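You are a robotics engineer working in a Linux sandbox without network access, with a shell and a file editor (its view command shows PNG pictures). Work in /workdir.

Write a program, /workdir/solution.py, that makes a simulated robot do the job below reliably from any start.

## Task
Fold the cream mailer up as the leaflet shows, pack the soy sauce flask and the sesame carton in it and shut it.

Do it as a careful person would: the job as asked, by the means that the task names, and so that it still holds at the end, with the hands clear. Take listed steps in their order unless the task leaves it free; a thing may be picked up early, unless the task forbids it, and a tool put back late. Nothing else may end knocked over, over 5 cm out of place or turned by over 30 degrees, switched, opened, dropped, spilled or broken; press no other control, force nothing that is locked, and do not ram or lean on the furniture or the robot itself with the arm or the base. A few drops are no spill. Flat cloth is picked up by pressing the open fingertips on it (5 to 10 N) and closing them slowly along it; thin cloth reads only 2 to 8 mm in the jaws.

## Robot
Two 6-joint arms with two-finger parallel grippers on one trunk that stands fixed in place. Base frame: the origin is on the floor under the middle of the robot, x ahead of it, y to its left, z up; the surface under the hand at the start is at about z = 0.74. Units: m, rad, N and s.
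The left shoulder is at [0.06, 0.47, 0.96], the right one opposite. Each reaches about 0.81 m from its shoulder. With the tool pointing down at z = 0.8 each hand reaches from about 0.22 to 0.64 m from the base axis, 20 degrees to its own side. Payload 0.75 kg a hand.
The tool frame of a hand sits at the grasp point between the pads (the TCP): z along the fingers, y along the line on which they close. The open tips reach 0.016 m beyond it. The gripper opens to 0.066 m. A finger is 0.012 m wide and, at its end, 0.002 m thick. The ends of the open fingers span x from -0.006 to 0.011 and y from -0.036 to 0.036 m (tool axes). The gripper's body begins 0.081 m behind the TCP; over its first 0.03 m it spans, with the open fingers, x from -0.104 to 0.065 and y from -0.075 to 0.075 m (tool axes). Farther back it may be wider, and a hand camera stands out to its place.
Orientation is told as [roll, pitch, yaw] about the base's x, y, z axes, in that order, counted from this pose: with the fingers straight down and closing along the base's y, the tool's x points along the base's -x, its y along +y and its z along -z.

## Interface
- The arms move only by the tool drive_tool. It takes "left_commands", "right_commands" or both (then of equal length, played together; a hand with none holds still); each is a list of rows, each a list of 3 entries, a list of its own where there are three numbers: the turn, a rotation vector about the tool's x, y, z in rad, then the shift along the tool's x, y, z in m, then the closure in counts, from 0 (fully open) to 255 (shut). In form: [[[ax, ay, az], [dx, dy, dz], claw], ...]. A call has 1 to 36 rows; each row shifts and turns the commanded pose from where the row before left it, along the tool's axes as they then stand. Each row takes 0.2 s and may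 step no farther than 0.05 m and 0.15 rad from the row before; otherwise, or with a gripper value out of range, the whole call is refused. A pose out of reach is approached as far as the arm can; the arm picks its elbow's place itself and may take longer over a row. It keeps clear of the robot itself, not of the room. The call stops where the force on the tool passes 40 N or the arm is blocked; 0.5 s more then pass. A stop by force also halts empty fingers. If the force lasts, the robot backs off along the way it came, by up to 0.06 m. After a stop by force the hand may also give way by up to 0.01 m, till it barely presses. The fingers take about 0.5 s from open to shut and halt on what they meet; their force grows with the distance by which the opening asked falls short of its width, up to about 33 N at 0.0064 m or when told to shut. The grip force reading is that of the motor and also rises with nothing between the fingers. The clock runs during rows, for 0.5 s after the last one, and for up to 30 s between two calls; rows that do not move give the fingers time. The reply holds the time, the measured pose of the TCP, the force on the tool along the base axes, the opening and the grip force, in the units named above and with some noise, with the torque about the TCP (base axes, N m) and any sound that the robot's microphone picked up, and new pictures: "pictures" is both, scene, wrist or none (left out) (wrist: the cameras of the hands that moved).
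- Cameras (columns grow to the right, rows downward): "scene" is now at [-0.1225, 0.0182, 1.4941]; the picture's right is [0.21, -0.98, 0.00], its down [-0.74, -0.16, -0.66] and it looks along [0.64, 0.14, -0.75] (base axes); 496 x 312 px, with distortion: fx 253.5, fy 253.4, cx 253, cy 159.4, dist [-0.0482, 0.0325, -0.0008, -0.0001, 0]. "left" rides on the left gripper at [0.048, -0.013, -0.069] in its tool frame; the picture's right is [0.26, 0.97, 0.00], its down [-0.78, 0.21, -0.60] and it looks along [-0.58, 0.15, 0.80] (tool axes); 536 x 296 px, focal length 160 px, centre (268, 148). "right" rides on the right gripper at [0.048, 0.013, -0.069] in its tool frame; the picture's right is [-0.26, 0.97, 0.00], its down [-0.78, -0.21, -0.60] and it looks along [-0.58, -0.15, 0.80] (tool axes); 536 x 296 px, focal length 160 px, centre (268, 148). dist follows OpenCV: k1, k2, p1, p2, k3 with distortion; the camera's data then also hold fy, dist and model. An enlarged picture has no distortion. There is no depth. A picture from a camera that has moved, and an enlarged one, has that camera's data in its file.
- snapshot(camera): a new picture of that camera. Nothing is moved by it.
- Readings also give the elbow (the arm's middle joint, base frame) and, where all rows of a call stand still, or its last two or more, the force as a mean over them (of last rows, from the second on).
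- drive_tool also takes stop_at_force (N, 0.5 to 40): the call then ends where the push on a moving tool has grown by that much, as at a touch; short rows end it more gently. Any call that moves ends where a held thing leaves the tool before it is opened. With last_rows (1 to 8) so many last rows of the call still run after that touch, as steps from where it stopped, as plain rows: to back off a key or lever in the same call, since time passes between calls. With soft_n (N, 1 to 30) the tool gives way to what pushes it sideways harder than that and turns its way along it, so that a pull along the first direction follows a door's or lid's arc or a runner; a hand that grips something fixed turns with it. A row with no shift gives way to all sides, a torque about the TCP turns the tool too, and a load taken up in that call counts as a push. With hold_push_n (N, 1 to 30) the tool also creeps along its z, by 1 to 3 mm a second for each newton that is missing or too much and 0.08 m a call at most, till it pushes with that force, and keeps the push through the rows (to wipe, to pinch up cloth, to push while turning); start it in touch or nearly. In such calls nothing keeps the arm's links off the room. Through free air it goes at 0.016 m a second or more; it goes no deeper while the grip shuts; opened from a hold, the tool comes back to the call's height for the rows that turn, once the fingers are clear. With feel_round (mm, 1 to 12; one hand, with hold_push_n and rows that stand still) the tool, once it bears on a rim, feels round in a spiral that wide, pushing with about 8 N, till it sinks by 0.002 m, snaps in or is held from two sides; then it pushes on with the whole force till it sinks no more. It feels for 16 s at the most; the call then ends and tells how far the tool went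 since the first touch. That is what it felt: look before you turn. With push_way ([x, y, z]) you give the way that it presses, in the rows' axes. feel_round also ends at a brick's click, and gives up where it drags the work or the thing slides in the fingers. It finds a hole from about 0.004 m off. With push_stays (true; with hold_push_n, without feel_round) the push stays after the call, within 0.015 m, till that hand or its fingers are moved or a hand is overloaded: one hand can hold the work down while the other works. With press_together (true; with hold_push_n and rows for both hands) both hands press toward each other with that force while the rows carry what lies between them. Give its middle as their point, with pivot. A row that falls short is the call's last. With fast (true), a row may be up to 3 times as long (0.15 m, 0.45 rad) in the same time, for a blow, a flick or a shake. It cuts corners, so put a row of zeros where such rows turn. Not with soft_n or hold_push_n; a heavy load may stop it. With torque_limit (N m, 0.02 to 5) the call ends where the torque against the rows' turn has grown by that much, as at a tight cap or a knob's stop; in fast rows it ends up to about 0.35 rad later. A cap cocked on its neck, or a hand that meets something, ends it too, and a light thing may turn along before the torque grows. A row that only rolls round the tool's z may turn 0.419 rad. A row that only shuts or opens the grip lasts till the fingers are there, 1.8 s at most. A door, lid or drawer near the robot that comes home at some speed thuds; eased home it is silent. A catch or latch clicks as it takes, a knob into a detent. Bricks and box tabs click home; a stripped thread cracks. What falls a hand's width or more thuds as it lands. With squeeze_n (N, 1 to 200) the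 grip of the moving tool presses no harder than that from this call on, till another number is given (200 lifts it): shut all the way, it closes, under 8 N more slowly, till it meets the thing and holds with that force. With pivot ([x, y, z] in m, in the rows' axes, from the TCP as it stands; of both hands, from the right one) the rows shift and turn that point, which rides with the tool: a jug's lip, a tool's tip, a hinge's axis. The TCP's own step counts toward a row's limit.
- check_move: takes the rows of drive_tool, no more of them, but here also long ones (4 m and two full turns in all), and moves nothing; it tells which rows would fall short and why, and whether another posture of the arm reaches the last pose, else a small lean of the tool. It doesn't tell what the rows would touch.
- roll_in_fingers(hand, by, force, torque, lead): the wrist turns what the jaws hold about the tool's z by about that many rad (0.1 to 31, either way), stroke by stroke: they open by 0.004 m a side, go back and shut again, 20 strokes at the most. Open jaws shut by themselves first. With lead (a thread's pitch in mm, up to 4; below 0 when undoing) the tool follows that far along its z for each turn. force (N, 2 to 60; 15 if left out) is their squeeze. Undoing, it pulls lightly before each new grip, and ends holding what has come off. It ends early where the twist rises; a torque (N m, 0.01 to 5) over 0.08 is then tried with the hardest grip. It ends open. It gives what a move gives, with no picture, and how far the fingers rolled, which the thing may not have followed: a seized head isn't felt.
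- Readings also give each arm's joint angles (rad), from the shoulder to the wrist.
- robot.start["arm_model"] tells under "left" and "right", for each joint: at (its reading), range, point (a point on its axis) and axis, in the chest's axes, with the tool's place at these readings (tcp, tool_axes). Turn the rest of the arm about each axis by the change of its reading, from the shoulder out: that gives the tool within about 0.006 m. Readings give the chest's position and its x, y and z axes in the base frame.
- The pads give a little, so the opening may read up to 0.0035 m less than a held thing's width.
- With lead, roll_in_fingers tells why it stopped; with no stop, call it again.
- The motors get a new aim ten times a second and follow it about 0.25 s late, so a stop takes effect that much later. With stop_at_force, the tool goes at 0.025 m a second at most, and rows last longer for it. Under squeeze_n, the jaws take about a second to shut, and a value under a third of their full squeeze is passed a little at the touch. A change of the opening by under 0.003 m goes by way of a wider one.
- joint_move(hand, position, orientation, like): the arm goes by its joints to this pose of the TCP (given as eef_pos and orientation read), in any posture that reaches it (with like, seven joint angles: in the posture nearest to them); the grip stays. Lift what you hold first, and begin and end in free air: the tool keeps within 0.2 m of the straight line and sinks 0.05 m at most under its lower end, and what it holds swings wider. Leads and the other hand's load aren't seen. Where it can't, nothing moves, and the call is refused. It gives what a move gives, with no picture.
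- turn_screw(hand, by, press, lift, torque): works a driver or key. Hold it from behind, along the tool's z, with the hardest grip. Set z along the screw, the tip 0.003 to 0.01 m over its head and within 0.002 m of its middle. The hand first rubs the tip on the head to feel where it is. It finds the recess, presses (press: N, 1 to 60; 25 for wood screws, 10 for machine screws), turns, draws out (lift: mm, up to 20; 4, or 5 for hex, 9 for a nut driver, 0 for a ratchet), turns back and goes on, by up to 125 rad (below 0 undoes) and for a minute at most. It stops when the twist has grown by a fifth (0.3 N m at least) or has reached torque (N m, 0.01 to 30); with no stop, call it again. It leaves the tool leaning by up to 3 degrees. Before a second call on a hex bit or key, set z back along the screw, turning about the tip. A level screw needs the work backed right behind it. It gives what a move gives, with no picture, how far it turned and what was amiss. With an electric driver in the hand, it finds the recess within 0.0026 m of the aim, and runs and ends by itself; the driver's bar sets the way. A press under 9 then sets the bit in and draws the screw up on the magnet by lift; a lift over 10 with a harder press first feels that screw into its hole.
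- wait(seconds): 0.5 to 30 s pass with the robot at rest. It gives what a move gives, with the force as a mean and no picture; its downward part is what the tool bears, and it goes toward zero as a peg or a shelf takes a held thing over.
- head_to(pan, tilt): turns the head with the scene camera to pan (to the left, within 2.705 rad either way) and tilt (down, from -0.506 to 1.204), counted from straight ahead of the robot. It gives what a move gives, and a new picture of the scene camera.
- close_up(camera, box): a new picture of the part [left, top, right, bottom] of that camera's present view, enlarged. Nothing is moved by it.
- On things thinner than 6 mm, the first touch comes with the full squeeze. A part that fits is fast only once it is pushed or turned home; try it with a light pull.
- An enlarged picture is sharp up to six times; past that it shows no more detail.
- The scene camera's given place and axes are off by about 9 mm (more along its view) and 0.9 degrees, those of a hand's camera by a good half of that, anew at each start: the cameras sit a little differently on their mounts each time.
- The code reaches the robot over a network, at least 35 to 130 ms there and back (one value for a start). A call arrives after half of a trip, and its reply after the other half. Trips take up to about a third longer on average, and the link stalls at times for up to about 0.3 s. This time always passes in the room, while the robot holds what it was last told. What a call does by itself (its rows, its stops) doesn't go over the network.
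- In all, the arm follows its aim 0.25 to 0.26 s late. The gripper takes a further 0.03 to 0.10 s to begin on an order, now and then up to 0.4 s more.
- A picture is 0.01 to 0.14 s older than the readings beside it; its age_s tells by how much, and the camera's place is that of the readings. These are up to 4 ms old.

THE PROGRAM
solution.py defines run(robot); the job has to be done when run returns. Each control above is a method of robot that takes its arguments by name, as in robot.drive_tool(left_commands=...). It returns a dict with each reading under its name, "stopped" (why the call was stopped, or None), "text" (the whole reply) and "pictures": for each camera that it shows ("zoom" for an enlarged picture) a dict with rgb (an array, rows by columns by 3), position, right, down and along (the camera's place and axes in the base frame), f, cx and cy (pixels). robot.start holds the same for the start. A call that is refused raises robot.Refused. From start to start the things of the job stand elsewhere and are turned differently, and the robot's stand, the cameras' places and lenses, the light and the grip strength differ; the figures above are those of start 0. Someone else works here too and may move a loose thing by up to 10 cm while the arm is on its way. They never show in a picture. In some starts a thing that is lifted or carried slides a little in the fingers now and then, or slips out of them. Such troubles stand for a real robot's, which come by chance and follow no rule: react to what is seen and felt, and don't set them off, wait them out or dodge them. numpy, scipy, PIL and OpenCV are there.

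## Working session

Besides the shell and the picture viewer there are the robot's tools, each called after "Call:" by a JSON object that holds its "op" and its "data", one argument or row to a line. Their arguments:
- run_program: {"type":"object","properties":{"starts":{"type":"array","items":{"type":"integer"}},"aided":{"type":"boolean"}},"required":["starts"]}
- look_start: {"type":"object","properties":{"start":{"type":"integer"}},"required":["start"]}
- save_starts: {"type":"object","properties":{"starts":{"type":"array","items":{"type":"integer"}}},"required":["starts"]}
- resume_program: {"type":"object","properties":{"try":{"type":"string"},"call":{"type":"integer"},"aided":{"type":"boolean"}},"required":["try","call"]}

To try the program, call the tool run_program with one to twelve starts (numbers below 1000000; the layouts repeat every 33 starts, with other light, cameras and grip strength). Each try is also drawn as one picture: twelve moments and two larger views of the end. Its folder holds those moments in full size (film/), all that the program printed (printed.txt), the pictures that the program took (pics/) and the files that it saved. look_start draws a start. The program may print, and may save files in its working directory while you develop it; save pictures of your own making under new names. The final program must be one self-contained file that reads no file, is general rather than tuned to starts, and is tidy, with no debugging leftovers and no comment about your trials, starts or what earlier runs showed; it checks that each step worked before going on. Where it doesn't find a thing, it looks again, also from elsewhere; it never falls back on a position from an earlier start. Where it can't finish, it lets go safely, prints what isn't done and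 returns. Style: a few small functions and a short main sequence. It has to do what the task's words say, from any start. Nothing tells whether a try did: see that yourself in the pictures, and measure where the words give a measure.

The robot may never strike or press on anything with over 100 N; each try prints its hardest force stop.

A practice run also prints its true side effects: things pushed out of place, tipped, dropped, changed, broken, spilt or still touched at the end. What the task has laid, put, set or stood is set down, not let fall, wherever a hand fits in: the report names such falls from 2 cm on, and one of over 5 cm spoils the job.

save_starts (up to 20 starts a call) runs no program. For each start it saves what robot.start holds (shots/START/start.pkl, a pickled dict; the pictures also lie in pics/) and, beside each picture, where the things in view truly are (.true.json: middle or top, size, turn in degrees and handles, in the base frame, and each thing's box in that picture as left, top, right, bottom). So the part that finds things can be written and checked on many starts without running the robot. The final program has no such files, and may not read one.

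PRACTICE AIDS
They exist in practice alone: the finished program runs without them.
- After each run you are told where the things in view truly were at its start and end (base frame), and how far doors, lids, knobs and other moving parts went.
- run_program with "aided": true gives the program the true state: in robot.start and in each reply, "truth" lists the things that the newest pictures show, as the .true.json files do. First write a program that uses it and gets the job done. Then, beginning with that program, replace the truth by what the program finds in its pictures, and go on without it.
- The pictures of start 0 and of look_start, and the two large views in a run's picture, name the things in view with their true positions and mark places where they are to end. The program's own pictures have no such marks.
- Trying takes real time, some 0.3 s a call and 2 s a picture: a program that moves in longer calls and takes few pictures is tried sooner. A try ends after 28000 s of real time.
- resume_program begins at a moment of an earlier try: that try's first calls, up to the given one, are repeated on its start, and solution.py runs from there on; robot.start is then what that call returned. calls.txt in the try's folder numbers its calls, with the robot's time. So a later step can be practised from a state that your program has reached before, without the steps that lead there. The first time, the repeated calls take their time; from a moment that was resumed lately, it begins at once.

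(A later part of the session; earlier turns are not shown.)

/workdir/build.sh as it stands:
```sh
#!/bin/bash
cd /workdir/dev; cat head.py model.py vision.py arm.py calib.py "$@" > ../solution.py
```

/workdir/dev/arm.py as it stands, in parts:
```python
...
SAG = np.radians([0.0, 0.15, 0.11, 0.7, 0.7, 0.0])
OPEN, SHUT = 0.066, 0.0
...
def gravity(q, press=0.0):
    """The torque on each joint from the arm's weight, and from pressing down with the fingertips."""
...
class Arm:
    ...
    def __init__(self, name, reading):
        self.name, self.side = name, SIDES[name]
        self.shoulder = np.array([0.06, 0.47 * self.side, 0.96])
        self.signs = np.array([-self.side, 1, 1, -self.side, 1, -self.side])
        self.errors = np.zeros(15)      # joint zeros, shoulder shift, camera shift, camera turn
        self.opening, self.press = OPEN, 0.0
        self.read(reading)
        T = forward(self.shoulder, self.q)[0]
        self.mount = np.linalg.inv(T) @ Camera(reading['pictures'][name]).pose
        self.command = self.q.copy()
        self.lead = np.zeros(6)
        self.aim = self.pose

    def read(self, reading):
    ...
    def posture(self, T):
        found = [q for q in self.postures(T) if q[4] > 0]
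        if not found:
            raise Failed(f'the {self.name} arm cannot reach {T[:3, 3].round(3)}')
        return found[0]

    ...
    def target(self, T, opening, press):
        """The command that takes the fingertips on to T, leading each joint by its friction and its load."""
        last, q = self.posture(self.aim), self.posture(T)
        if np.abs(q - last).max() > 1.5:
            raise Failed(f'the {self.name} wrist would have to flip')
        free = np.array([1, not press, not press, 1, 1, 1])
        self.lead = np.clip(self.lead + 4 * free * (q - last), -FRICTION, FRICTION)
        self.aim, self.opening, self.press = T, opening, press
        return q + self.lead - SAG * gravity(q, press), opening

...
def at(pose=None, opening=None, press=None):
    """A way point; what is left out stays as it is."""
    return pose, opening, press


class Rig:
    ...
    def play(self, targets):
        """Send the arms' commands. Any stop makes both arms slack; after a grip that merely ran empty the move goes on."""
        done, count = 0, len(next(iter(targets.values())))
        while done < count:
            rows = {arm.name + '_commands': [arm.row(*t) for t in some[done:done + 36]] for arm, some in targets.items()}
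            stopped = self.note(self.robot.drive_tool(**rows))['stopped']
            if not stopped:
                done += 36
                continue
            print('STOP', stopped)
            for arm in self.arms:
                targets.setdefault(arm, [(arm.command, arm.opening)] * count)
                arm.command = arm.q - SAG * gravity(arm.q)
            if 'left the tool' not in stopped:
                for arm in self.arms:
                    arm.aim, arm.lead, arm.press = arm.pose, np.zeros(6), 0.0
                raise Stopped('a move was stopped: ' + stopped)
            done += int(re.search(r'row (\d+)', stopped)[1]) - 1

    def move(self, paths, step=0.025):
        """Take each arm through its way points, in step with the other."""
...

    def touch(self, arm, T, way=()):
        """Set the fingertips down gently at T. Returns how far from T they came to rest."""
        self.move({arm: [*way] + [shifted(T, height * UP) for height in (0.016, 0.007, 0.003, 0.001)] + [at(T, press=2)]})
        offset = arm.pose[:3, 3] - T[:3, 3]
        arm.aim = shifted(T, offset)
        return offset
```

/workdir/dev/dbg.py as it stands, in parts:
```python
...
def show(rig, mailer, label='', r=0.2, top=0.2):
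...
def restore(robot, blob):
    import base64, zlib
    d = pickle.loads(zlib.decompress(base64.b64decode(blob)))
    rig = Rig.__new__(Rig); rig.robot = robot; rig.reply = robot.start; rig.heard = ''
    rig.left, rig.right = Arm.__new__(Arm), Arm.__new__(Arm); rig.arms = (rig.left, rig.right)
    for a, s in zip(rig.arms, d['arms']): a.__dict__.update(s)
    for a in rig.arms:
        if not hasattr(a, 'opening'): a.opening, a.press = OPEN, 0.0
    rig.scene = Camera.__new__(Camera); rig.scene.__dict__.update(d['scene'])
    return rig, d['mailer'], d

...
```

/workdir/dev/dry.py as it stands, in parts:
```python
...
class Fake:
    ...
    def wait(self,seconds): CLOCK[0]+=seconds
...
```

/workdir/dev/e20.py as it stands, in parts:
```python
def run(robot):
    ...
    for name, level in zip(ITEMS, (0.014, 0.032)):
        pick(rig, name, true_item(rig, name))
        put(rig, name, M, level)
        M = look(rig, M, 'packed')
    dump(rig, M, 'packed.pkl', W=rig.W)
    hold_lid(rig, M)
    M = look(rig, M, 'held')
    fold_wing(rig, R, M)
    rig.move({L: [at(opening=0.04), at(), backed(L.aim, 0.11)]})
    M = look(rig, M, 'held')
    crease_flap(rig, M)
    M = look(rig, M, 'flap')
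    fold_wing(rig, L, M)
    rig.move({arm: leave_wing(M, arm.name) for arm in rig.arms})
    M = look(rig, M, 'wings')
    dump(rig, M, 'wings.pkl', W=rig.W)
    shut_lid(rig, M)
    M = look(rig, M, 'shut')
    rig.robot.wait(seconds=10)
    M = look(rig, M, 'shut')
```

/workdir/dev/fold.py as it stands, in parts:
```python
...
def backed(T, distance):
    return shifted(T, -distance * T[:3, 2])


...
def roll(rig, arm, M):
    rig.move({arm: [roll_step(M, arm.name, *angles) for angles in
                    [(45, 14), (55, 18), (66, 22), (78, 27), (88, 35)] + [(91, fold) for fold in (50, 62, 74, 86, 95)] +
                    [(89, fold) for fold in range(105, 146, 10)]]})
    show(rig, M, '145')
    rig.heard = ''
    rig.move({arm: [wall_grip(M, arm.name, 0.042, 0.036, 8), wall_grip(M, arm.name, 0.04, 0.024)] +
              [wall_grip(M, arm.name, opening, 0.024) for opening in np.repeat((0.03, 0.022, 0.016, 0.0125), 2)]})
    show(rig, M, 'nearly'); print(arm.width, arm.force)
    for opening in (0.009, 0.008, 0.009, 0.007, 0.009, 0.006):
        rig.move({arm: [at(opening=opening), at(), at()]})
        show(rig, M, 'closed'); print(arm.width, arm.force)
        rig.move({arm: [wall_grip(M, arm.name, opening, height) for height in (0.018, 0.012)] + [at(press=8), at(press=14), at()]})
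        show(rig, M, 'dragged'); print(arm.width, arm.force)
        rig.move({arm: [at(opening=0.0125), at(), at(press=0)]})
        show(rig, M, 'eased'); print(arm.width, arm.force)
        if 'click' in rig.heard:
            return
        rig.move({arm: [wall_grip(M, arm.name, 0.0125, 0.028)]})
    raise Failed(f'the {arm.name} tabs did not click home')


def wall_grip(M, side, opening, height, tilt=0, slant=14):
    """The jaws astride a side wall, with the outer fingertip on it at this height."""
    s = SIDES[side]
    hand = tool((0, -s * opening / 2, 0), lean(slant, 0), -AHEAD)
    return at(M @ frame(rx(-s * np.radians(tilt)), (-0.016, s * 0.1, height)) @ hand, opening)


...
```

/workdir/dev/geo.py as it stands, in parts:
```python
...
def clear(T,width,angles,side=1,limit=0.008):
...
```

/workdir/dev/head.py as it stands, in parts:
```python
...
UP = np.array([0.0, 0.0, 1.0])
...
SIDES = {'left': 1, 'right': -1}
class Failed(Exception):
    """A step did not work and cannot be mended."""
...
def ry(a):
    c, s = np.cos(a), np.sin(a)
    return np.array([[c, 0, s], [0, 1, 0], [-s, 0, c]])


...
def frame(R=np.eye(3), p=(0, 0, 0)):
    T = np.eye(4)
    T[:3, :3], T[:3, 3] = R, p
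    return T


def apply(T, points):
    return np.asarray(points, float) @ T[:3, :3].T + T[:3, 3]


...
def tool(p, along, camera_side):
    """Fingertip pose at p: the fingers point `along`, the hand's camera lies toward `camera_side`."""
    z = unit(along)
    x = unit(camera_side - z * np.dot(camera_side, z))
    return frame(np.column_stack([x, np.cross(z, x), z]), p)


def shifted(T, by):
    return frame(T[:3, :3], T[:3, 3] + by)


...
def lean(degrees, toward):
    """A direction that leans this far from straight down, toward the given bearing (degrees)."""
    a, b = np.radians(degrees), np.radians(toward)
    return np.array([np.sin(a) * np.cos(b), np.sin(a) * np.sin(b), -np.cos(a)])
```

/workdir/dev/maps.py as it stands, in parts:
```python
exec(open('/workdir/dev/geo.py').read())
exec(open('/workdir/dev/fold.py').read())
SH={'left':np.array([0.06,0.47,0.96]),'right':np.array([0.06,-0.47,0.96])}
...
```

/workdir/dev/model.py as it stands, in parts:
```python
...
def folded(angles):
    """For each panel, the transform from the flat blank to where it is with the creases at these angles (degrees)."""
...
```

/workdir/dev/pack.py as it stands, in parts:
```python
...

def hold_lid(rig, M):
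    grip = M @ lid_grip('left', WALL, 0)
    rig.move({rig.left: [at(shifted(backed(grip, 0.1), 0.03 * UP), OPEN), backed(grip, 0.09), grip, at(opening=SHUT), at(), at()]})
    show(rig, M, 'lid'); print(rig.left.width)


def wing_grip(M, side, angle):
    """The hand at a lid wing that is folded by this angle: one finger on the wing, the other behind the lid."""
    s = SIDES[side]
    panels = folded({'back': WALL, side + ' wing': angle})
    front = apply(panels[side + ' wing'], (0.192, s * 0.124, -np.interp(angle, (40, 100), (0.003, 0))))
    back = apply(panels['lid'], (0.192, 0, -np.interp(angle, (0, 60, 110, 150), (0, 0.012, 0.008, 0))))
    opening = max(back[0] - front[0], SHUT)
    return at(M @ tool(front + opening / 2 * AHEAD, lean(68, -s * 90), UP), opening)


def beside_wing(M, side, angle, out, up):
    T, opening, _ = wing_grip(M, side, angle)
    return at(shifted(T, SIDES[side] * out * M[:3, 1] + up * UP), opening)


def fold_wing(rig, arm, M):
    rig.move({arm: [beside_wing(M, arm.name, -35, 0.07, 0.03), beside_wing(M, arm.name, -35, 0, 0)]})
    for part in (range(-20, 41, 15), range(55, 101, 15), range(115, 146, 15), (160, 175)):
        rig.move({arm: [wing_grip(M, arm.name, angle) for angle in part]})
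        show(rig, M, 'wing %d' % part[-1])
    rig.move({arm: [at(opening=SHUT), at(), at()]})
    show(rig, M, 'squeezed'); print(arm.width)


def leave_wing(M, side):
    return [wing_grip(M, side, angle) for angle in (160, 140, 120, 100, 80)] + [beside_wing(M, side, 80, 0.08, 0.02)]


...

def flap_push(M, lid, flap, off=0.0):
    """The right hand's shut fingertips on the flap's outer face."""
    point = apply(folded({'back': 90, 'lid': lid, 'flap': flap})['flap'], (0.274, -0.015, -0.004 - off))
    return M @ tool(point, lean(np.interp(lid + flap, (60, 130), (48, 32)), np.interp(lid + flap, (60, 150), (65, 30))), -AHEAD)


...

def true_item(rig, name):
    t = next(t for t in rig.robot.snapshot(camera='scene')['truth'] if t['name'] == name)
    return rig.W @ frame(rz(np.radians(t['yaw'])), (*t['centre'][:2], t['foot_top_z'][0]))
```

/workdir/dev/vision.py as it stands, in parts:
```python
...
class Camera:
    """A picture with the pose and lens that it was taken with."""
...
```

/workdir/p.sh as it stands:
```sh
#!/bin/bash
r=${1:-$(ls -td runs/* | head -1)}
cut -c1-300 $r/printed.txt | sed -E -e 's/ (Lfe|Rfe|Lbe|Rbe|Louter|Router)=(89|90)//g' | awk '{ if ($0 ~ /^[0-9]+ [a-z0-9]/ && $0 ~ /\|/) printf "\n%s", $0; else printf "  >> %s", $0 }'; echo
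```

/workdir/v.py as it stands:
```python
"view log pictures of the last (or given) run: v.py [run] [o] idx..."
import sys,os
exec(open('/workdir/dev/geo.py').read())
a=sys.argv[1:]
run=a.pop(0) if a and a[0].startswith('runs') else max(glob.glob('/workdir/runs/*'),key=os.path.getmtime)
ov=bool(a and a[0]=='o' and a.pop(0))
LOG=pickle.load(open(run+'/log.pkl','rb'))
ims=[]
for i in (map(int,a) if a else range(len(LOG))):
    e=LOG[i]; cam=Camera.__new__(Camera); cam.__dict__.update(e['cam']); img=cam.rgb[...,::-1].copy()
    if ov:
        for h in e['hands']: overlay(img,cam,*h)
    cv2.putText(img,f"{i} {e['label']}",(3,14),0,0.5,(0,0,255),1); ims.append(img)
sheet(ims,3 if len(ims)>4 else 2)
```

View /tmp/a.png

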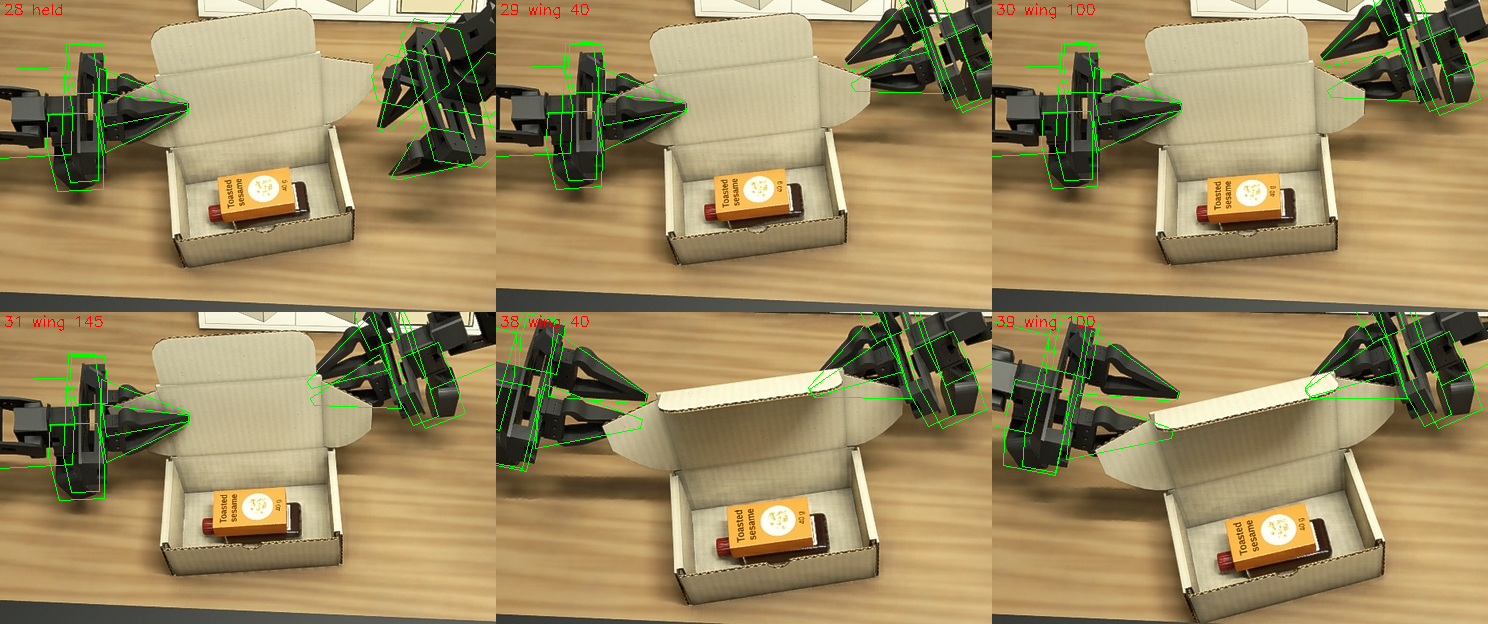

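```bash
cd /workdir
python3 - <<'EOF'
s=open('dev/arm.py').read()
s=s.replace("self.opening, self.press = OPEN, 0.0\n","self.opening, self.press, self.bias = OPEN, 0.0, 0.0\n")
s=s.replace("        return q + self.lead - SAG * gravity(q, press), opening","        return q + self.lead - SAG * gravity(q, press) + (self.bias, 0, 0, 0, 0, 0), opening")
s=s.replace("arm.aim, arm.lead, arm.press = arm.pose, np.zeros(6), 0.0","arm.aim, arm.lead, arm.press, arm.bias = arm.pose, np.zeros(6), 0.0, 0.0")
s=s.replace('''    def touch(self''','''    def insist(self, arm, path):
        """Push through the way points one by one, making up for the soft waist joint's give."""
        for point in path:
            self.move({arm: [point]})
            arm.bias += np.clip(1.2 * (arm.posture(arm.aim)[0] - arm.q[0]), -0.03, 0.03)
            arm.bias = np.clip(arm.bias, -0.075, 0.075)

    def touch(self''')
open('dev/arm.py','w').write(s)
s=open('dev/dbg.py').read()
s=s.replace("    rig.scene = Camera.__new__","    for a in rig.arms: a.bias = 0.0\n    rig.scene = Camera.__new__")
open('dev/dbg.py','w').write(s)

s=open('dev/fold.py').read()
a=s.index("    rig.move({arm: [wall_grip(M, arm.name, 0.042, 0.036, 8)")
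b=s.index("def wall_grip")
s=s[:a]+'''    rig.move({arm: [wall_grip(M, arm.name, 0.042, 0.036, 8), wall_grip(M, arm.name, 0.04, 0.02)] +
              [wall_grip(M, arm.name, *grip) for grip in ((0.03, 0.02), (0.03, 0.02), (0.023, 0.021), (0.019, 0.023), (0.016, 0.026), (0.0125, 0.028))]})
    for opening in (0.009, 0.008, 0.009, 0.007, 0.009, 0.006):
        rig.move({arm: [at(opening=opening), at(), at()]})
        show(rig, M, 'closed'); print(arm.width, arm.force)
        if arm.width > 0.0115:
            rig.move({arm: [wall_grip(M, arm.name, opening, 0.036), at()]})
            show(rig, M, 'freed'); print(arm.width, arm.force)
        rig.move({arm: [wall_grip(M, arm.name, opening, height) for height in (0.022, 0.016)] + [at(press=7), at(press=13), at()]})
        show(rig, M, 'dragged'); print(arm.width, arm.force)
        rig.move({arm: [at(opening=0.0125, press=0), at()]})
        show(rig, M, 'eased'); print(arm.width, arm.force)
        if 'click' in rig.heard:
            return
        rig.move({arm: [wall_grip(M, arm.name, 0.0125, 0.03)]})
    raise Failed(f'the {arm.name} tabs did not click home')


'''+s[b:]
open('dev/fold.py','w').write(s)

s=open('dev/pack.py').read()
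s=s.replace("grip, at(opening=SHUT), at(), at()]})\n    show(rig, M, 'lid')","grip, at(opening=SHUT), at(), at(), at(press=10), at(press=20)]})\n    show(rig, M, 'lid')")
a=s.index("def fold_wing"); b=s.index("def leave_wing")
s=s[:a]+'''def fold_wing(rig, arm, M):
    rig.move({arm: [beside_wing(M, arm.name, -35, 0.07, 0.03), beside_wing(M, arm.name, -35, 0, 0), wing_grip(M, arm.name, -10)]})
    for part in ((15, 30), (45, 60), (75, 90), (105, 120), (135, 150)):
        rig.insist(arm, [wing_grip(M, arm.name, angle) for angle in part])
        show(rig, M, 'wing %d' % part[-1]); print(np.degrees(arm.bias).round(1))
    arm.bias = 0.0
    rig.move({arm: [at(), wing_grip(M, arm.name, 165), wing_grip(M, arm.name, 175), at(opening=SHUT), at(), at()]})
    show(rig, M, 'squeezed'); print(arm.width)


'''+s[b:]
s=s.replace("(0.192, s * 0.124,","(0.194, s * 0.128,").replace("(0.192, 0, -np","(0.194, 0, -np")
a=s.index("def flap_push"); b=s.index("def true_item")
s=s[:a]+'''def tuck_grip(M, lid, flap, tilt=None):
    """The left hand astride the lid's front crease: one finger on the flap, the other on the lid.

    With a tilt given, the jaws are open and only the finger on the lid is placed."""
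    panels = folded({'back': 90, 'lid': lid, 'flap': flap})
    front, back = apply(panels['flap'], (0.2726, 0.015, 0)), apply(panels['lid'], (0.2056, 0.015, 0))
    span = back - front
    opening = OPEN if tilt is not None else min(np.linalg.norm(span), OPEN)
    tilt = np.arctan2(span[2], span[0]) if tilt is None else np.radians(tilt)
    hand = tool((-opening / 2, 0, 0), lean(np.interp(np.degrees(tilt), (-45, 0), (40, 5)), -90), (0, 1, 0))
    return at(M @ frame(ry(-tilt), back) @ hand, opening)


def shut_lid(rig, M):
    arm = rig.left
    start = tuck_grip(M, -4, 0, -45)[0]
    behind = shifted(start, 0.02 * M[:3, 0] + 0.03 * UP)
    rig.move({arm: [at(shifted(behind, 0.15 * M[:3, 1] + 0.03 * UP), OPEN), behind, start]})
    show(rig, M, 'astride')
    rig.move({arm: [tuck_grip(M, lid, 0, lid - 45) for lid in (4, 12, 20)]})
    rig.insist(arm, [tuck_grip(M, 28, 0, -20), tuck_grip(M, 36, 55)])
    show(rig, M, 'leaning'); print(np.degrees(arm.bias).round(1))
    for part in (((39, 70), (42, 85)), ((45, 100), (48, 112), (50, 118)), ((55, 118), (60, 118)), ((65, 117), (69, 112))):
        rig.move({arm: [tuck_grip(M, *angles) for angles in part]})
        show(rig, M, 'tuck %d %d' % part[-1]); print(arm.width, arm.opening)
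    arm.bias = 0.0
    rig.move({arm: [tuck_grip(M, 70, 100), tuck_grip(M, 71, 0, 18)]})
    show(rig, M, 'let go')
    rig.move({arm: [tuck_grip(M, lid, 90, tilt) for lid, tilt in ((76, 10), (82, 3), (88, -3), (93, -5))] + [at(press=5)]})
    show(rig, M, 'pressed')
    rig.robot.wait(seconds=8)
    rig.move({arm: [at(shifted(arm.aim, 0.03 * UP), press=0), shifted(arm.aim, 0.12 * UP)]})


'''+s[b:]
open('dev/pack.py','w').write(s)
e=open('dev/e20.py').read()
e=e.replace("    rig.move({L: [at(opening=0.04), at(), backed(L.aim, 0.11)]})","    rig.move({L: [at(press=0), at(opening=0.04), at(), backed(L.aim, 0.11)], R: [at(press=10), at(press=20)]})")
e=e.replace("    rig.move({arm: leave_wing(M, arm.name) for arm in rig.arms})","    rig.move({arm: [at(press=0)] + leave_wing(M, arm.name) for arm in rig.arms})")
e=e.replace("    hold_lid(rig, M)\n","    hold_lid(rig, M)\n",1)
open('dev/e20.py','w').write(e)
EOF
./build.sh fold.py pack.py dbg.py state_044.py e20.py; python3 dev/dry.py | grep -v '^0' | tail -22; python3 dev/dry.py | grep '!!'
cat > /tmp/c.py <<'EOF'
exec(open('/workdir/dev/geo.py').read())
exec(open('/workdir/dev/fold.py').read()); exec(open('/workdir/dev/pack.py').read())
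A={'front':88,'back':90}
for s in SIDES:
    A.update({s+' front ear':90,s+' back ear':90,s+' outer':90,s+' top':85,s+' inner':95,s+' wing':100})
I=np.eye(4)
for l,f,t in ((-4,60,-45),(12,60,-33),(28,60,-20),(36,55,None),(42,85,None),(50,118,None),(60,118,None),(69,112,None),(71,102,18),(76,99,10),(82,95,3),(90,90,-5)):
    T,o,_=tuck_grip(I,l,f,t)
    print(l,f,round(o,3),clear(T,o,{**A,'lid':l,'flap':f},1))
EOF
python3 /tmp/c.py
```

```text
  111s held [  9  23 139 -91  78 -20] [42 50 68 86 52 74]
  114s flap pinched [ -13   20  133 -113   77  -27] [42 50 68 86 52 74]
  120s flap creased [ -15   29  137 -118   82  115] [42 50 68 86 52 74]
  124s flap [  6  19 145 -97  87  52] [42 50 68 86 52 74]
  129s wing 30 [ -4  17 138 -96  62 -27] [42 50 68 86 52 74]
  131s wing 60 [ -7  17 138 -99  60 -27] [42 50 68 86 52 74]
  132s wing 90 [ -12   17  138 -103   58  -27] [42 50 68 86 52 74]
  134s wing 120 [ -16   18  135 -106   56  -28] [42 50 68 86 52 74]
  135s wing 150 [ -18   19  133 -108   55  -29] [42 50 68 86 52 74]
  137s squeezed [ -18   20  131 -107   55  -30] [42 50 68 86 52 74]
  140s wings [  7  10 142 -85  66 -30] [29 37 90 84 62 63]
  147s astride [-22  27  97 -60  74  66] [29 37 90 84 62 63]
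  150s leaning [-34  18 106 -45  60  61] [29 37 90 84 62 63]
  152s tuck 42 85 [-46  17 103 -16  54  39] [29 37 90 84 62 63]
  153s tuck 50 118 [-59  16 108  16  45   9] [29 37 90 84 62 63]
  154s tuck 60 118 [-65  17 113  33  42  -9] [29 37 90 84 62 63]
  155s tuck 69 112 [-69  20 115  45  42 -23] [29 37 90 84 62 63]
  157s let go [-64  18 113  24  40  -3] [29 37 90 84 62 63]
  158s pressed [-52  21 110 -13  42  34] [29 37 90 84 62 63]
  168s shut [-52   9 101 -10  62  29] [29 37 90 84 62 63]
  178s shut [-52   9 101 -10  62  29] [29 37 90 84 62 63]
time 178.2000000000001
!! fast joint open right [24. 26. 95. -1. 84. -3.]
!! fast joint packed right [24. 26. 95. -1. 84. -3.]
-4 60 0.066 {'f+/lid': 0, 'f-/flap': -6}
12 60 0.066 {'f+/lid': 0, 'f-/flap': -5}
28 60 0.066 {'f+/lid': 0, 'f-/flap': -4}
36 55 0.061 {'f+/lid': 0, 'f-/flap': 0}
42 85 0.051 {'f+/lid': -1, 'f-/flap': 1}
50 118 0.037 {'f+/lid': 0, 'f-/flap': 1}
60 118 0.037 {'f+/lid': 0, 'f-/flap': 1}
69 112 0.04 {'f+/lid': 0, 'f-/flap': 1}
71 102 0.066 {'f+/lid': 0}
76 99 0.066 {'f+/lid': -1}
82 95 0.066 {'f+/lid': 0}
90 90 0.066 {'f+/lid': 0}
```

```bash
cd /workdir && python3 - <<'EOF'
s=open('dev/pack.py').read()
s=s.replace("start = tuck_grip(M, -4, 0, -45)[0]","start = tuck_grip(M, -2, 45)[0]")
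s=s.replace("behind = shifted(start, 0.02 * M[:3, 0] + 0.03 * UP)","behind = shifted(backed(start, 0.04), 0.01 * UP)")
s=s.replace("[tuck_grip(M, lid, 0, lid - 45) for lid in (4, 12, 20)]","[tuck_grip(M, lid, 48) for lid in (6, 14, 22)]")
s=s.replace("[tuck_grip(M, 28, 0, -20), tuck_grip(M, 36, 55)]","[tuck_grip(M, 29, 50), tuck_grip(M, 36, 55)]").replace("(-45, 0), (40, 5)","(-45, 0), (46, 5)")
open('dev/pack.py','w').write(s)
EOF
./build.sh fold.py pack.py dbg.py state_044.py e20.py; python3 dev/dry.py | grep -v '^0' | tail -11; python3 dev/dry.py | grep '!!'; sed -i 's/((-4,60,-45),(12,60,-33),(28,60,-20)/((-2,48,None),(12,48,None),(28,50,None)/' /tmp/c.py; python3 /tmp/c.py | head -4
```

```text
  146s astride [-18  37  93 -73  89  56] [29 37 90 84 62 63]
  150s leaning [-33  17 109 -49  58  65] [29 37 90 84 62 63]
  152s tuck 42 85 [-46  16 104 -17  53  40] [29 37 90 84 62 63]
  153s tuck 50 118 [-59  16 108  16  45   9] [29 37 90 84 62 63]
  154s tuck 60 118 [-65  17 113  33  42  -9] [29 37 90 84 62 63]
  155s tuck 69 112 [-69  20 115  45  42 -23] [29 37 90 84 62 63]
  156s let go [-64  18 113  24  40  -3] [29 37 90 84 62 63]
  158s pressed [-52  21 111 -14  41  34] [29 37 90 84 62 63]
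  168s shut [-52   9 102 -11  61  29] [29 37 90 84 62 63]
  178s shut [-52   9 102 -11  61  29] [29 37 90 84 62 63]
time 178.00000000000009
!! fast joint open right [24. 26. 95. -1. 84. -3.]
!! fast joint packed right [24. 26. 95. -1. 84. -3.]
-2 48 0.062 {'f+/lid': -1, 'f-/flap': -1}
12 48 0.062 {'f+/lid': -1, 'f-/flap': -1}
28 50 0.062 {'f+/lid': -1, 'f-/flap': -1}
36 55 0.061 {'f+/lid': 0, 'f-/flap': -1}
```

Call:
{"op": "resume_program", "data": {
  "try": "044_start1",
  "call": 140,
  "aided": true
}}

```text
start 1: the program ran to its end; ended at 464 s after 129 calls; force stops 0; side effects: none; picture: runs/053_start1/film.png
truly, at the start (base frame, m): cream mailer middle [0.362, 0.128, 0.741], turned -91.0 degrees; soy sauce flask middle [0.405, -0.341, 0.759], turned 124.0 degrees; cream mailer inside top [0.366, 0.128, 0.743], turned -91.0 degrees; sesame carton middle [0.357, -0.268, 0.758], turned 117.0 degrees; cream mailer front wall middle [0.269, 0.129, 0.741], turned to 0.0 degrees (shut 90.0, open 0.0); cream mailer right outer wall middle [0.36, -0.004, 0.741], turned to -0.0 degrees (shut 90.0, open 0.0); cream mailer back wall middle [0.454, 0.127, 0.741], turned to -0.0 degrees (shut 90.0, open 0.0); cream mailer right front ear middle [0.269, 0.008, 0.741], turned to -0.0 degrees (shut 90.0, open 0.0); cream mailer right wall top middle [0.36, -0.041, 0.741], turned to 0.0 degrees (shut 90.0, open 0.0); cream mailer right back ear middle [0.452, 0.006, 0.741], turned to 0.0 degrees (shut 90.0, open 0.0); cream mailer left outer wall middle [0.363, 0.26, 0.741], turned to -0.0 degrees (shut 90.0, open 0.0); cream mailer left front ear middle [0.272, 0.25, 0.741], turned to -0.0 degrees (shut 90.0, open 0.0); yellow board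 middle [0.384, -0.304, 0.744], turned 121.0 degrees; cream mailer left back ear middle [0.454, 0.249, 0.741], turned to 0.0 degrees (shut 90.0, open 0.0); cream mailer right inner wall middle [0.36, -0.077, 0.741], turned to 0.0 degrees (shut 90.0, open 0.0); cream mailer left wall top middle [0.363, 0.297, 0.741], turned to 0.0 degrees (shut 90.0, open 0.0)
truly, at the end (base frame, m): cream mailer middle [0.351, 0.134, 0.741], turned -79.0 degrees; soy sauce flask middle [0.351, 0.137, 0.754], turned 11.0 degrees; sesame carton middle [0.354, 0.137, 0.775], turned 12.0 degrees; cream mailer tuck flap middle [0.285, 0.121, 0.878], turned to 21.8 degrees (shut 90.0, open 0.0); cream mailer lid middle [0.36, 0.136, 0.84], turned to 55.1 degrees (shut 90.0, open 0.0); cream mailer right wall top middle [0.369, 0.041, 0.809], turned to 84.7 degrees (shut 90.0, open 0.0); cream mailer left lid wing middle [0.331, 0.214, 0.82], turned to 101.1 degrees (shut 90.0, open 0.0); cream mailer right lid wing middle [0.362, 0.053, 0.82], turned to 103.0 degrees (shut 90.0, open 0.0); cream mailer left wall top middle [0.333, 0.228, 0.809], turned to 83.0 degrees (shut 90.0, open 0.0); cream mailer front wall middle [0.29, 0.122, 0.775], turned to 86.0 degrees (shut 90.0, open 0.0); cream mailer right back ear middle [0.4, 0.047, 0.773], turned to 89.5 degrees (shut 90.0, open 0.0); cream mailer right outer wall middle [0.369, 0.037, 0.775], turned to 89.6 degrees (shut 90.0, open 0.0); cream mailer right inner wall middle [0.368, 0.044, 0.776], turned to 94.6 degrees (shut 90.0, open 0.0); cream mailer right front ear middle [0.334, 0.034, 0.775], turned to 89.5 degrees (shut 90.0, open 0.0); cream mailer left front ear middle [0.298, 0.221, 0.775], turned to 89.5 degrees (shut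 90.0, open 0.0); cream mailer left inner wall middle [0.333, 0.224, 0.776], turned to 96.4 degrees (shut 90.0, open 0.0)
truly, parts that move: cream mailer front wall turns from 90 (shut) to 0 (open) degrees: 0 at the start, 0 to 87 on the way, 86 at the end; cream mailer right outer wall turns from 90 (shut) to 0 (open) degrees: -0 at the start, -0.6 to 90.2 on the way, 89.6 at the end; cream mailer back wall turns from 90 (shut) to 0 (open) degrees: -0 at the start, -0 to 91.2 on the way, 91.1 at the end; cream mailer right front ear turns from 90 (shut) to 0 (open) degrees: -0 at the start, -6.8 to 147.3 on the way, 89.5 at the end; cream mailer right wall top turns from 90 (shut) to 0 (open) degrees: 0 at the start, 0 to 98.5 on the way, 84.7 at the end; cream mailer right back ear turns from 90 (shut) to 0 (open) degrees: 0 at the start, -10.5 to 144.5 on the way, 89.5 at the end; cream mailer left outer wall turns from 90 (shut) to 0 (open) degrees: -0 at the start, -0 to 90.4 on the way, 89.6 at the end; cream mailer left front ear turns from 90 (shut) to 0 (open) degrees: -0 at the start, -0 to 90 on the way, 89.5 at the end
5 Rinner=95 | L [ 55  54 134] R [ 62 -51 137]
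-0.7
40 squeezed |  @345,128,742 12/0 Lwing=172 Rwing=172 tuck flap=60 Ltop=82 Rtop=85 Lbe=90 Rbe=90 back=85 Linner=97 Louter=90 Rinner=95 | L [ 66  51 135] R [ 63 -52 137]
0.0078
41 wings |  @344,128,741 13/0 Lwing=102 Rwing=104 Ltop=82 Rtop=85 Lbe=90 Louter=90 Rbe=90 Linner=97 Router=90 Rinner=95 Lfe=90 Rfe=90 | L [ 49 176 157] R [  50 -178  157]
STATE wings.pkl t 420.4
42 astride |  @336,126,741 15/0 tuck flap=59 Lwing=102 Rwing=103 back=85 Rtop=85 Ltop=82 Lbe=90 Rbe=90 Router=90 Linner=97 Rinner=95 | L [ 53  18 177] R [  47 -180  158]
43 leaning |  @330,125,741 17/0 tuck flap=82 lid=26 Lwing=101 Rwing=103 Ltop=83 back=91 Linner=96 front=86 Rtop=85 Louter=90 Lbe=90 Lfe=90 | L [-14  13 152] R [  46 -180  158]
-0.6
44 tuck 42 85 |  @326,124,741 18/0 tuck flap=107 lid=32 Lwing=101 Rwing=103 Ltop=83 front=86 back=91 Rtop=85 Linner=96 Louter=90 Lfe=90 Lbe=90 | L [-25   9 135] R [  46 -180  158]
0.0513 0.051464276903778874
STOP stopped in row 5 (left hand): the held thing left the tool; the commanded pose is now the measured one
STOP stopped in row 1 (left hand): the held thing left the tool; the commanded pose is now the measured one
45 tuck 50 118 |  @348,130,741 12/0 tuck flap=101 lid=52 Lwing=101 front=86 Rwing=103 Ltop=83 Rtop=85 Lfe=90 Linner=96 back=91 Louter=90 Rfe=90 | L [-26  12 120] R [  46 -180  158]
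0.0355 0.037168115200488516
46 tuck 60 118 |  @351,130,741 11/0 tuck flap=96 lid=60 front=86 Lwing=101 Ltop=83 Rwing=103 Lfe=90 Linner=96 Rtop=85 Louter=90 back=91 Rfe=90 | L [-31  13 105] R [  46 -180  158]
0.0403 0.0371681152004885
47 tuck 69 112 |  @355,132,741 11/0 tuck flap=84 lid=71 front=87 Lwing=101 Ltop=83 Lfe=90 Rwing=103 Linner=96 Louter=90 Rtop=85 Rfe=90 back=91 | L [-36  16  88] R [  45 -180  159]
0.0405 0.04003037490689603
48 let go |  @354,131,741 11/0 tuck flap=63 lid=70 front=87 Lwing=101 Ltop=83 Lfe=90 Rwing=103 Linner=96 Louter=90 Rtop=85 Rfe=90 back=91 | L [-43  15  89] R [  45 -180  159]
49 pressed |  @353,131,741 11/0 front=86 lid=88 Lwing=101 Lfe=90 Ltop=83 Linner=96 Louter=90 Rwing=103 Rfe=90 Rtop=85 back=91 | L [-49  15  76] R [  45 -180  159]
50 shut |  @351,134,741 11/0 tuck flap=22 lid=55 Lwing=101 Rtop=85 Rwing=103 Ltop=83 front=86 Rbe=90 Router=90 Rinner=95 Lfe=90 Rfe=90 | L [-50  15 187] R [  46 -180  160]
51 shut |  @351,134,741 11/0 tuck flap=22 lid=55 Rtop=85 Lwing=101 Rwing=103 Ltop=83 front=86 Rbe=90 Router=90 Rinner=95 Rfe=90 Lfe=90 | L [-58   9 187] R [  45 -183  160]
```

```bash
cd /workdir; ./p.sh | tail -n +10 | sed -E 's/ (Ltop|Linner|Rinner)=[0-9]+//g'
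```

```text
8 145 |  @339,125,741 11/0 Rtop=98 front=87 | L [-20  94  25] R [-24 -86  41]  >> STOP stopped in row 3 (right hand): the held thing left the tool; the commanded pose is now the measured one
9 closed |  @341,124,742 11/0 Rtop=71 front=87 | L [-19  92  25] R [-14 -98  30]  >> 0.0088 [-2.8 -8.  -0.6]
10 dragged |  @341,123,741 11/0 Rtop=85 front=87 | L [-19  92  25] R [-19 -99   3] heard: click, click  >> 0.0099 [1.1 3.7 5. ]
11 eased |  @341,123,741 11/0 Rtop=85 front=87 | L [-18  91  25] R [ -19 -100    4]  >> 0.0118 [ 1.2  2.6 -1.8]  >> STATE box.pkl t 316.3
12 open |  @341,125,741 11/0 Rtop=85 | L [ 10 285 156] R [ -82 -286  144]  >> STATE open.pkl t 320.2
13 around |  @341,125,741 11/0 front=87 | L [ 687 -324  148] R [0 6 8]
14 lifted |  @341,125,741 11/0 front=87 | L [ 687 -324  148] R [  0   5 107]  >> 0.0496
15 in |  @343,124,741 12/0 front=87 back=86 Rtop=85 | L [  2 290 156] R [ 0  4 21]  >> 0.0496
16 let go |  @342,124,741 12/0 front=86 back=85 Rtop=85 | L [  2 290 156] R [ 2  5 24]
17 packed |  @343,124,741 12/0 Rtop=85 front=86 back=85 | L [  2 290 156] R [ -16 -146  102]
18 around |  @343,124,741 12/0 Rtop=85 | L [ 635 -247  148] R [0 7 8]
19 lifted |  @343,124,741 12/0 Rtop=85 | L [ 635 -247  148] R [ -1   5 108]  >> 0.0504
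20 in |  @343,124,741 12/0 back=85 front=86 Rtop=85 | L [  6 291 156] R [ 2  5 42]  >> 0.0504
21 let go |  @343,124,741 12/0 back=85 front=86 Rtop=85 | L [  6 291 156] R [ 3  6 42]
22 packed |  @343,124,741 12/0 Rtop=85 front=86 back=85 | L [  6 291 156] R [ -16 -147  103]  >> STATE packed.pkl t 354.1
23 lid |  @342,123,742 13/1 Rtop=85 | L [ 68  63 130] R [ -17 -146  104]  >> 0.0017
24 held |  @342,123,742 13/1 Rtop=85 | L [ 68  63 130] R [ -17 -146  104]
25 wing 30 |  @342,123,743 13/1 Rwing=26 Rtop=85 back=85 | L [ 71  62 130] R [  64 -130  138]  >> 1.4
26 wing 60 |  @341,123,743 12/1 Rwing=68 Rtop=85 back=85 | L [ 71  62 130] R [  51 -109  139]  >> 0.7
27 wing 90 |  @341,123,743 12/2 Rwing=93 Rtop=85 | L [ 71  62 130] R [ 49 -89 140]  >> 0.8
28 wing 120 |  @341,124,743 12/2 Rwing=120 Rtop=85 back=85 | L [ 71  62 130] R [ 50 -69 140]  >> 0.4
29 wing 150 |  @339,124,743 11/2 Rwing=151 Rtop=85 back=85 | L [ 71  62 130] R [ 56 -54 138]  >> 0.8
30 squeezed |  @342,123,744 12/2 Rwing=172 Rtop=85 back=85 | L [ 72  62 130] R [ 67 -52 138]  >> 0.007
31 held |  @342,124,745 12/3 Rwing=172 lid=5 Rtop=85 back=85 | L [ 67 173 151] R [ 68 -52 137]
32 flap pinched |  @342,125,744 13/3 Rwing=172 lid=6 Rtop=85 back=85 front=86 | L [ 71  61 214] R [ 67 -50 137]  >> 0.0021
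33 flap creased |  @344,126,748 13/7 Rwing=172 Lwing=-15 lid=15 tuck flap=115 Rtop=85 back=85 | L [ 39  62 167] R [ 67 -50 135]  >> 0.0034
34 flap |  @344,127,743 12/1 Rwing=172 lid=6 tuck flap=60 Rtop=85 back=85 | L [ 33 160 197] R [ 65 -49 137]
35 wing 30 |  @344,127,742 12/1 Rwing=172 Lwing=32 tuck flap=60 Rtop=85 back=85 | L [ 60 127 137] R [ 63 -52 137]  >> -1.3
36 wing 60 |  @344,127,742 13/0 Rwing=172 Lwing=66 tuck flap=60 Rtop=85 back=85 | L [ 50 111 138] R [ 63 -52 137]  >> -0.9
37 wing 90 |  @344,127,742 13/0 Rwing=172 Lwing=96 tuck flap=60 Rtop=85 back=85 | L [ 47  88 139] R [ 63 -52 137]  >> -0.2
38 wing 120 |  @344,127,742 12/0 Lwing=123 Rwing=172 tuck flap=60 Rtop=85 back=85 | L [ 48  68 136] R [ 63 -52 137]  >> -0.2
39 wing 150 |  @343,127,742 13/0 Lwing=154 Rwing=172 tuck flap=60 Rtop=85 back=85 | L [ 55  54 134] R [ 62 -51 137]  >> -0.7
40 squeezed |  @345,128,742 12/0 Lwing=172 Rwing=172 tuck flap=60 Rtop=85 back=85 | L [ 66  51 135] R [ 63 -52 137]  >> 0.0078
41 wings |  @344,128,741 13/0 Lwing=102 Rwing=104 Rtop=85 | L [ 49 176 157] R [  50 -178  157]  >> STATE wings.pkl t 420.4
42 astride |  @336,126,741 15/0 tuck flap=59 Lwing=102 Rwing=103 back=85 Rtop=85 | L [ 53  18 177] R [  47 -180  158]
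43 leaning |  @330,125,741 17/0 tuck flap=82 lid=26 Lwing=101 Rwing=103 back=91 front=86 Rtop=85 | L [-14  13 152] R [  46 -180  158]  >> -0.6
44 tuck 42 85 |  @326,124,741 18/0 tuck flap=107 lid=32 Lwing=101 Rwing=103 front=86 back=91 Rtop=85 | L [-25   9 135] R [  46 -180  158]  >> 0.0513 0.051464276903778874  >> STOP stopped in row 5 (left hand): the held thing left the tool; the commanded pose is now the measured one  >> STOP stopped in row 1 (left hand): the held thing left the tool; the commanded pose is now the measured one
45 tuck 50 118 |  @348,130,741 12/0 tuck flap=101 lid=52 Lwing=101 front=86 Rwing=103 Rtop=85 back=91 | L [-26  12 120] R [  46 -180  158]  >> 0.0355 0.037168115200488516
46 tuck 60 118 |  @351,130,741 11/0 tuck flap=96 lid=60 front=86 Lwing=101 Rwing=103 Rtop=85 back=91 | L [-31  13 105] R [  46 -180  158]  >> 0.0403 0.0371681152004885
47 tuck 69 112 |  @355,132,741 11/0 tuck flap=84 lid=71 front=87 Lwing=101 Rwing=103 Rtop=85 back=91 | L [-36  16  88] R [  45 -180  159]  >> 0.0405 0.04003037490689603
48 let go |  @354,131,741 11/0 tuck flap=63 lid=70 front=87 Lwing=101 Rwing=103 Rtop=85 back=91 | L [-43  15  89] R [  45 -180  159]
49 pressed |  @353,131,741 11/0 front=86 lid=88 Lwing=101 Rwing=103 Rtop=85 back=91 | L [-49  15  76] R [  45 -180  159]
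50 shut |  @351,134,741 11/0 tuck flap=22 lid=55 Lwing=101 Rtop=85 Rwing=103 front=86 | L [-50  15 187] R [  46 -180  160]
51 shut |  @351,134,741 11/0 tuck flap=22 lid=55 Rtop=85 Lwing=101 Rwing=103 front=86 | L [-58   9 187] R [  45 -183  160]
```

```bash
cd /workdir && python3 v.py 41 42 43 44 45 46 47 48 50
```

```text
(no output)
```

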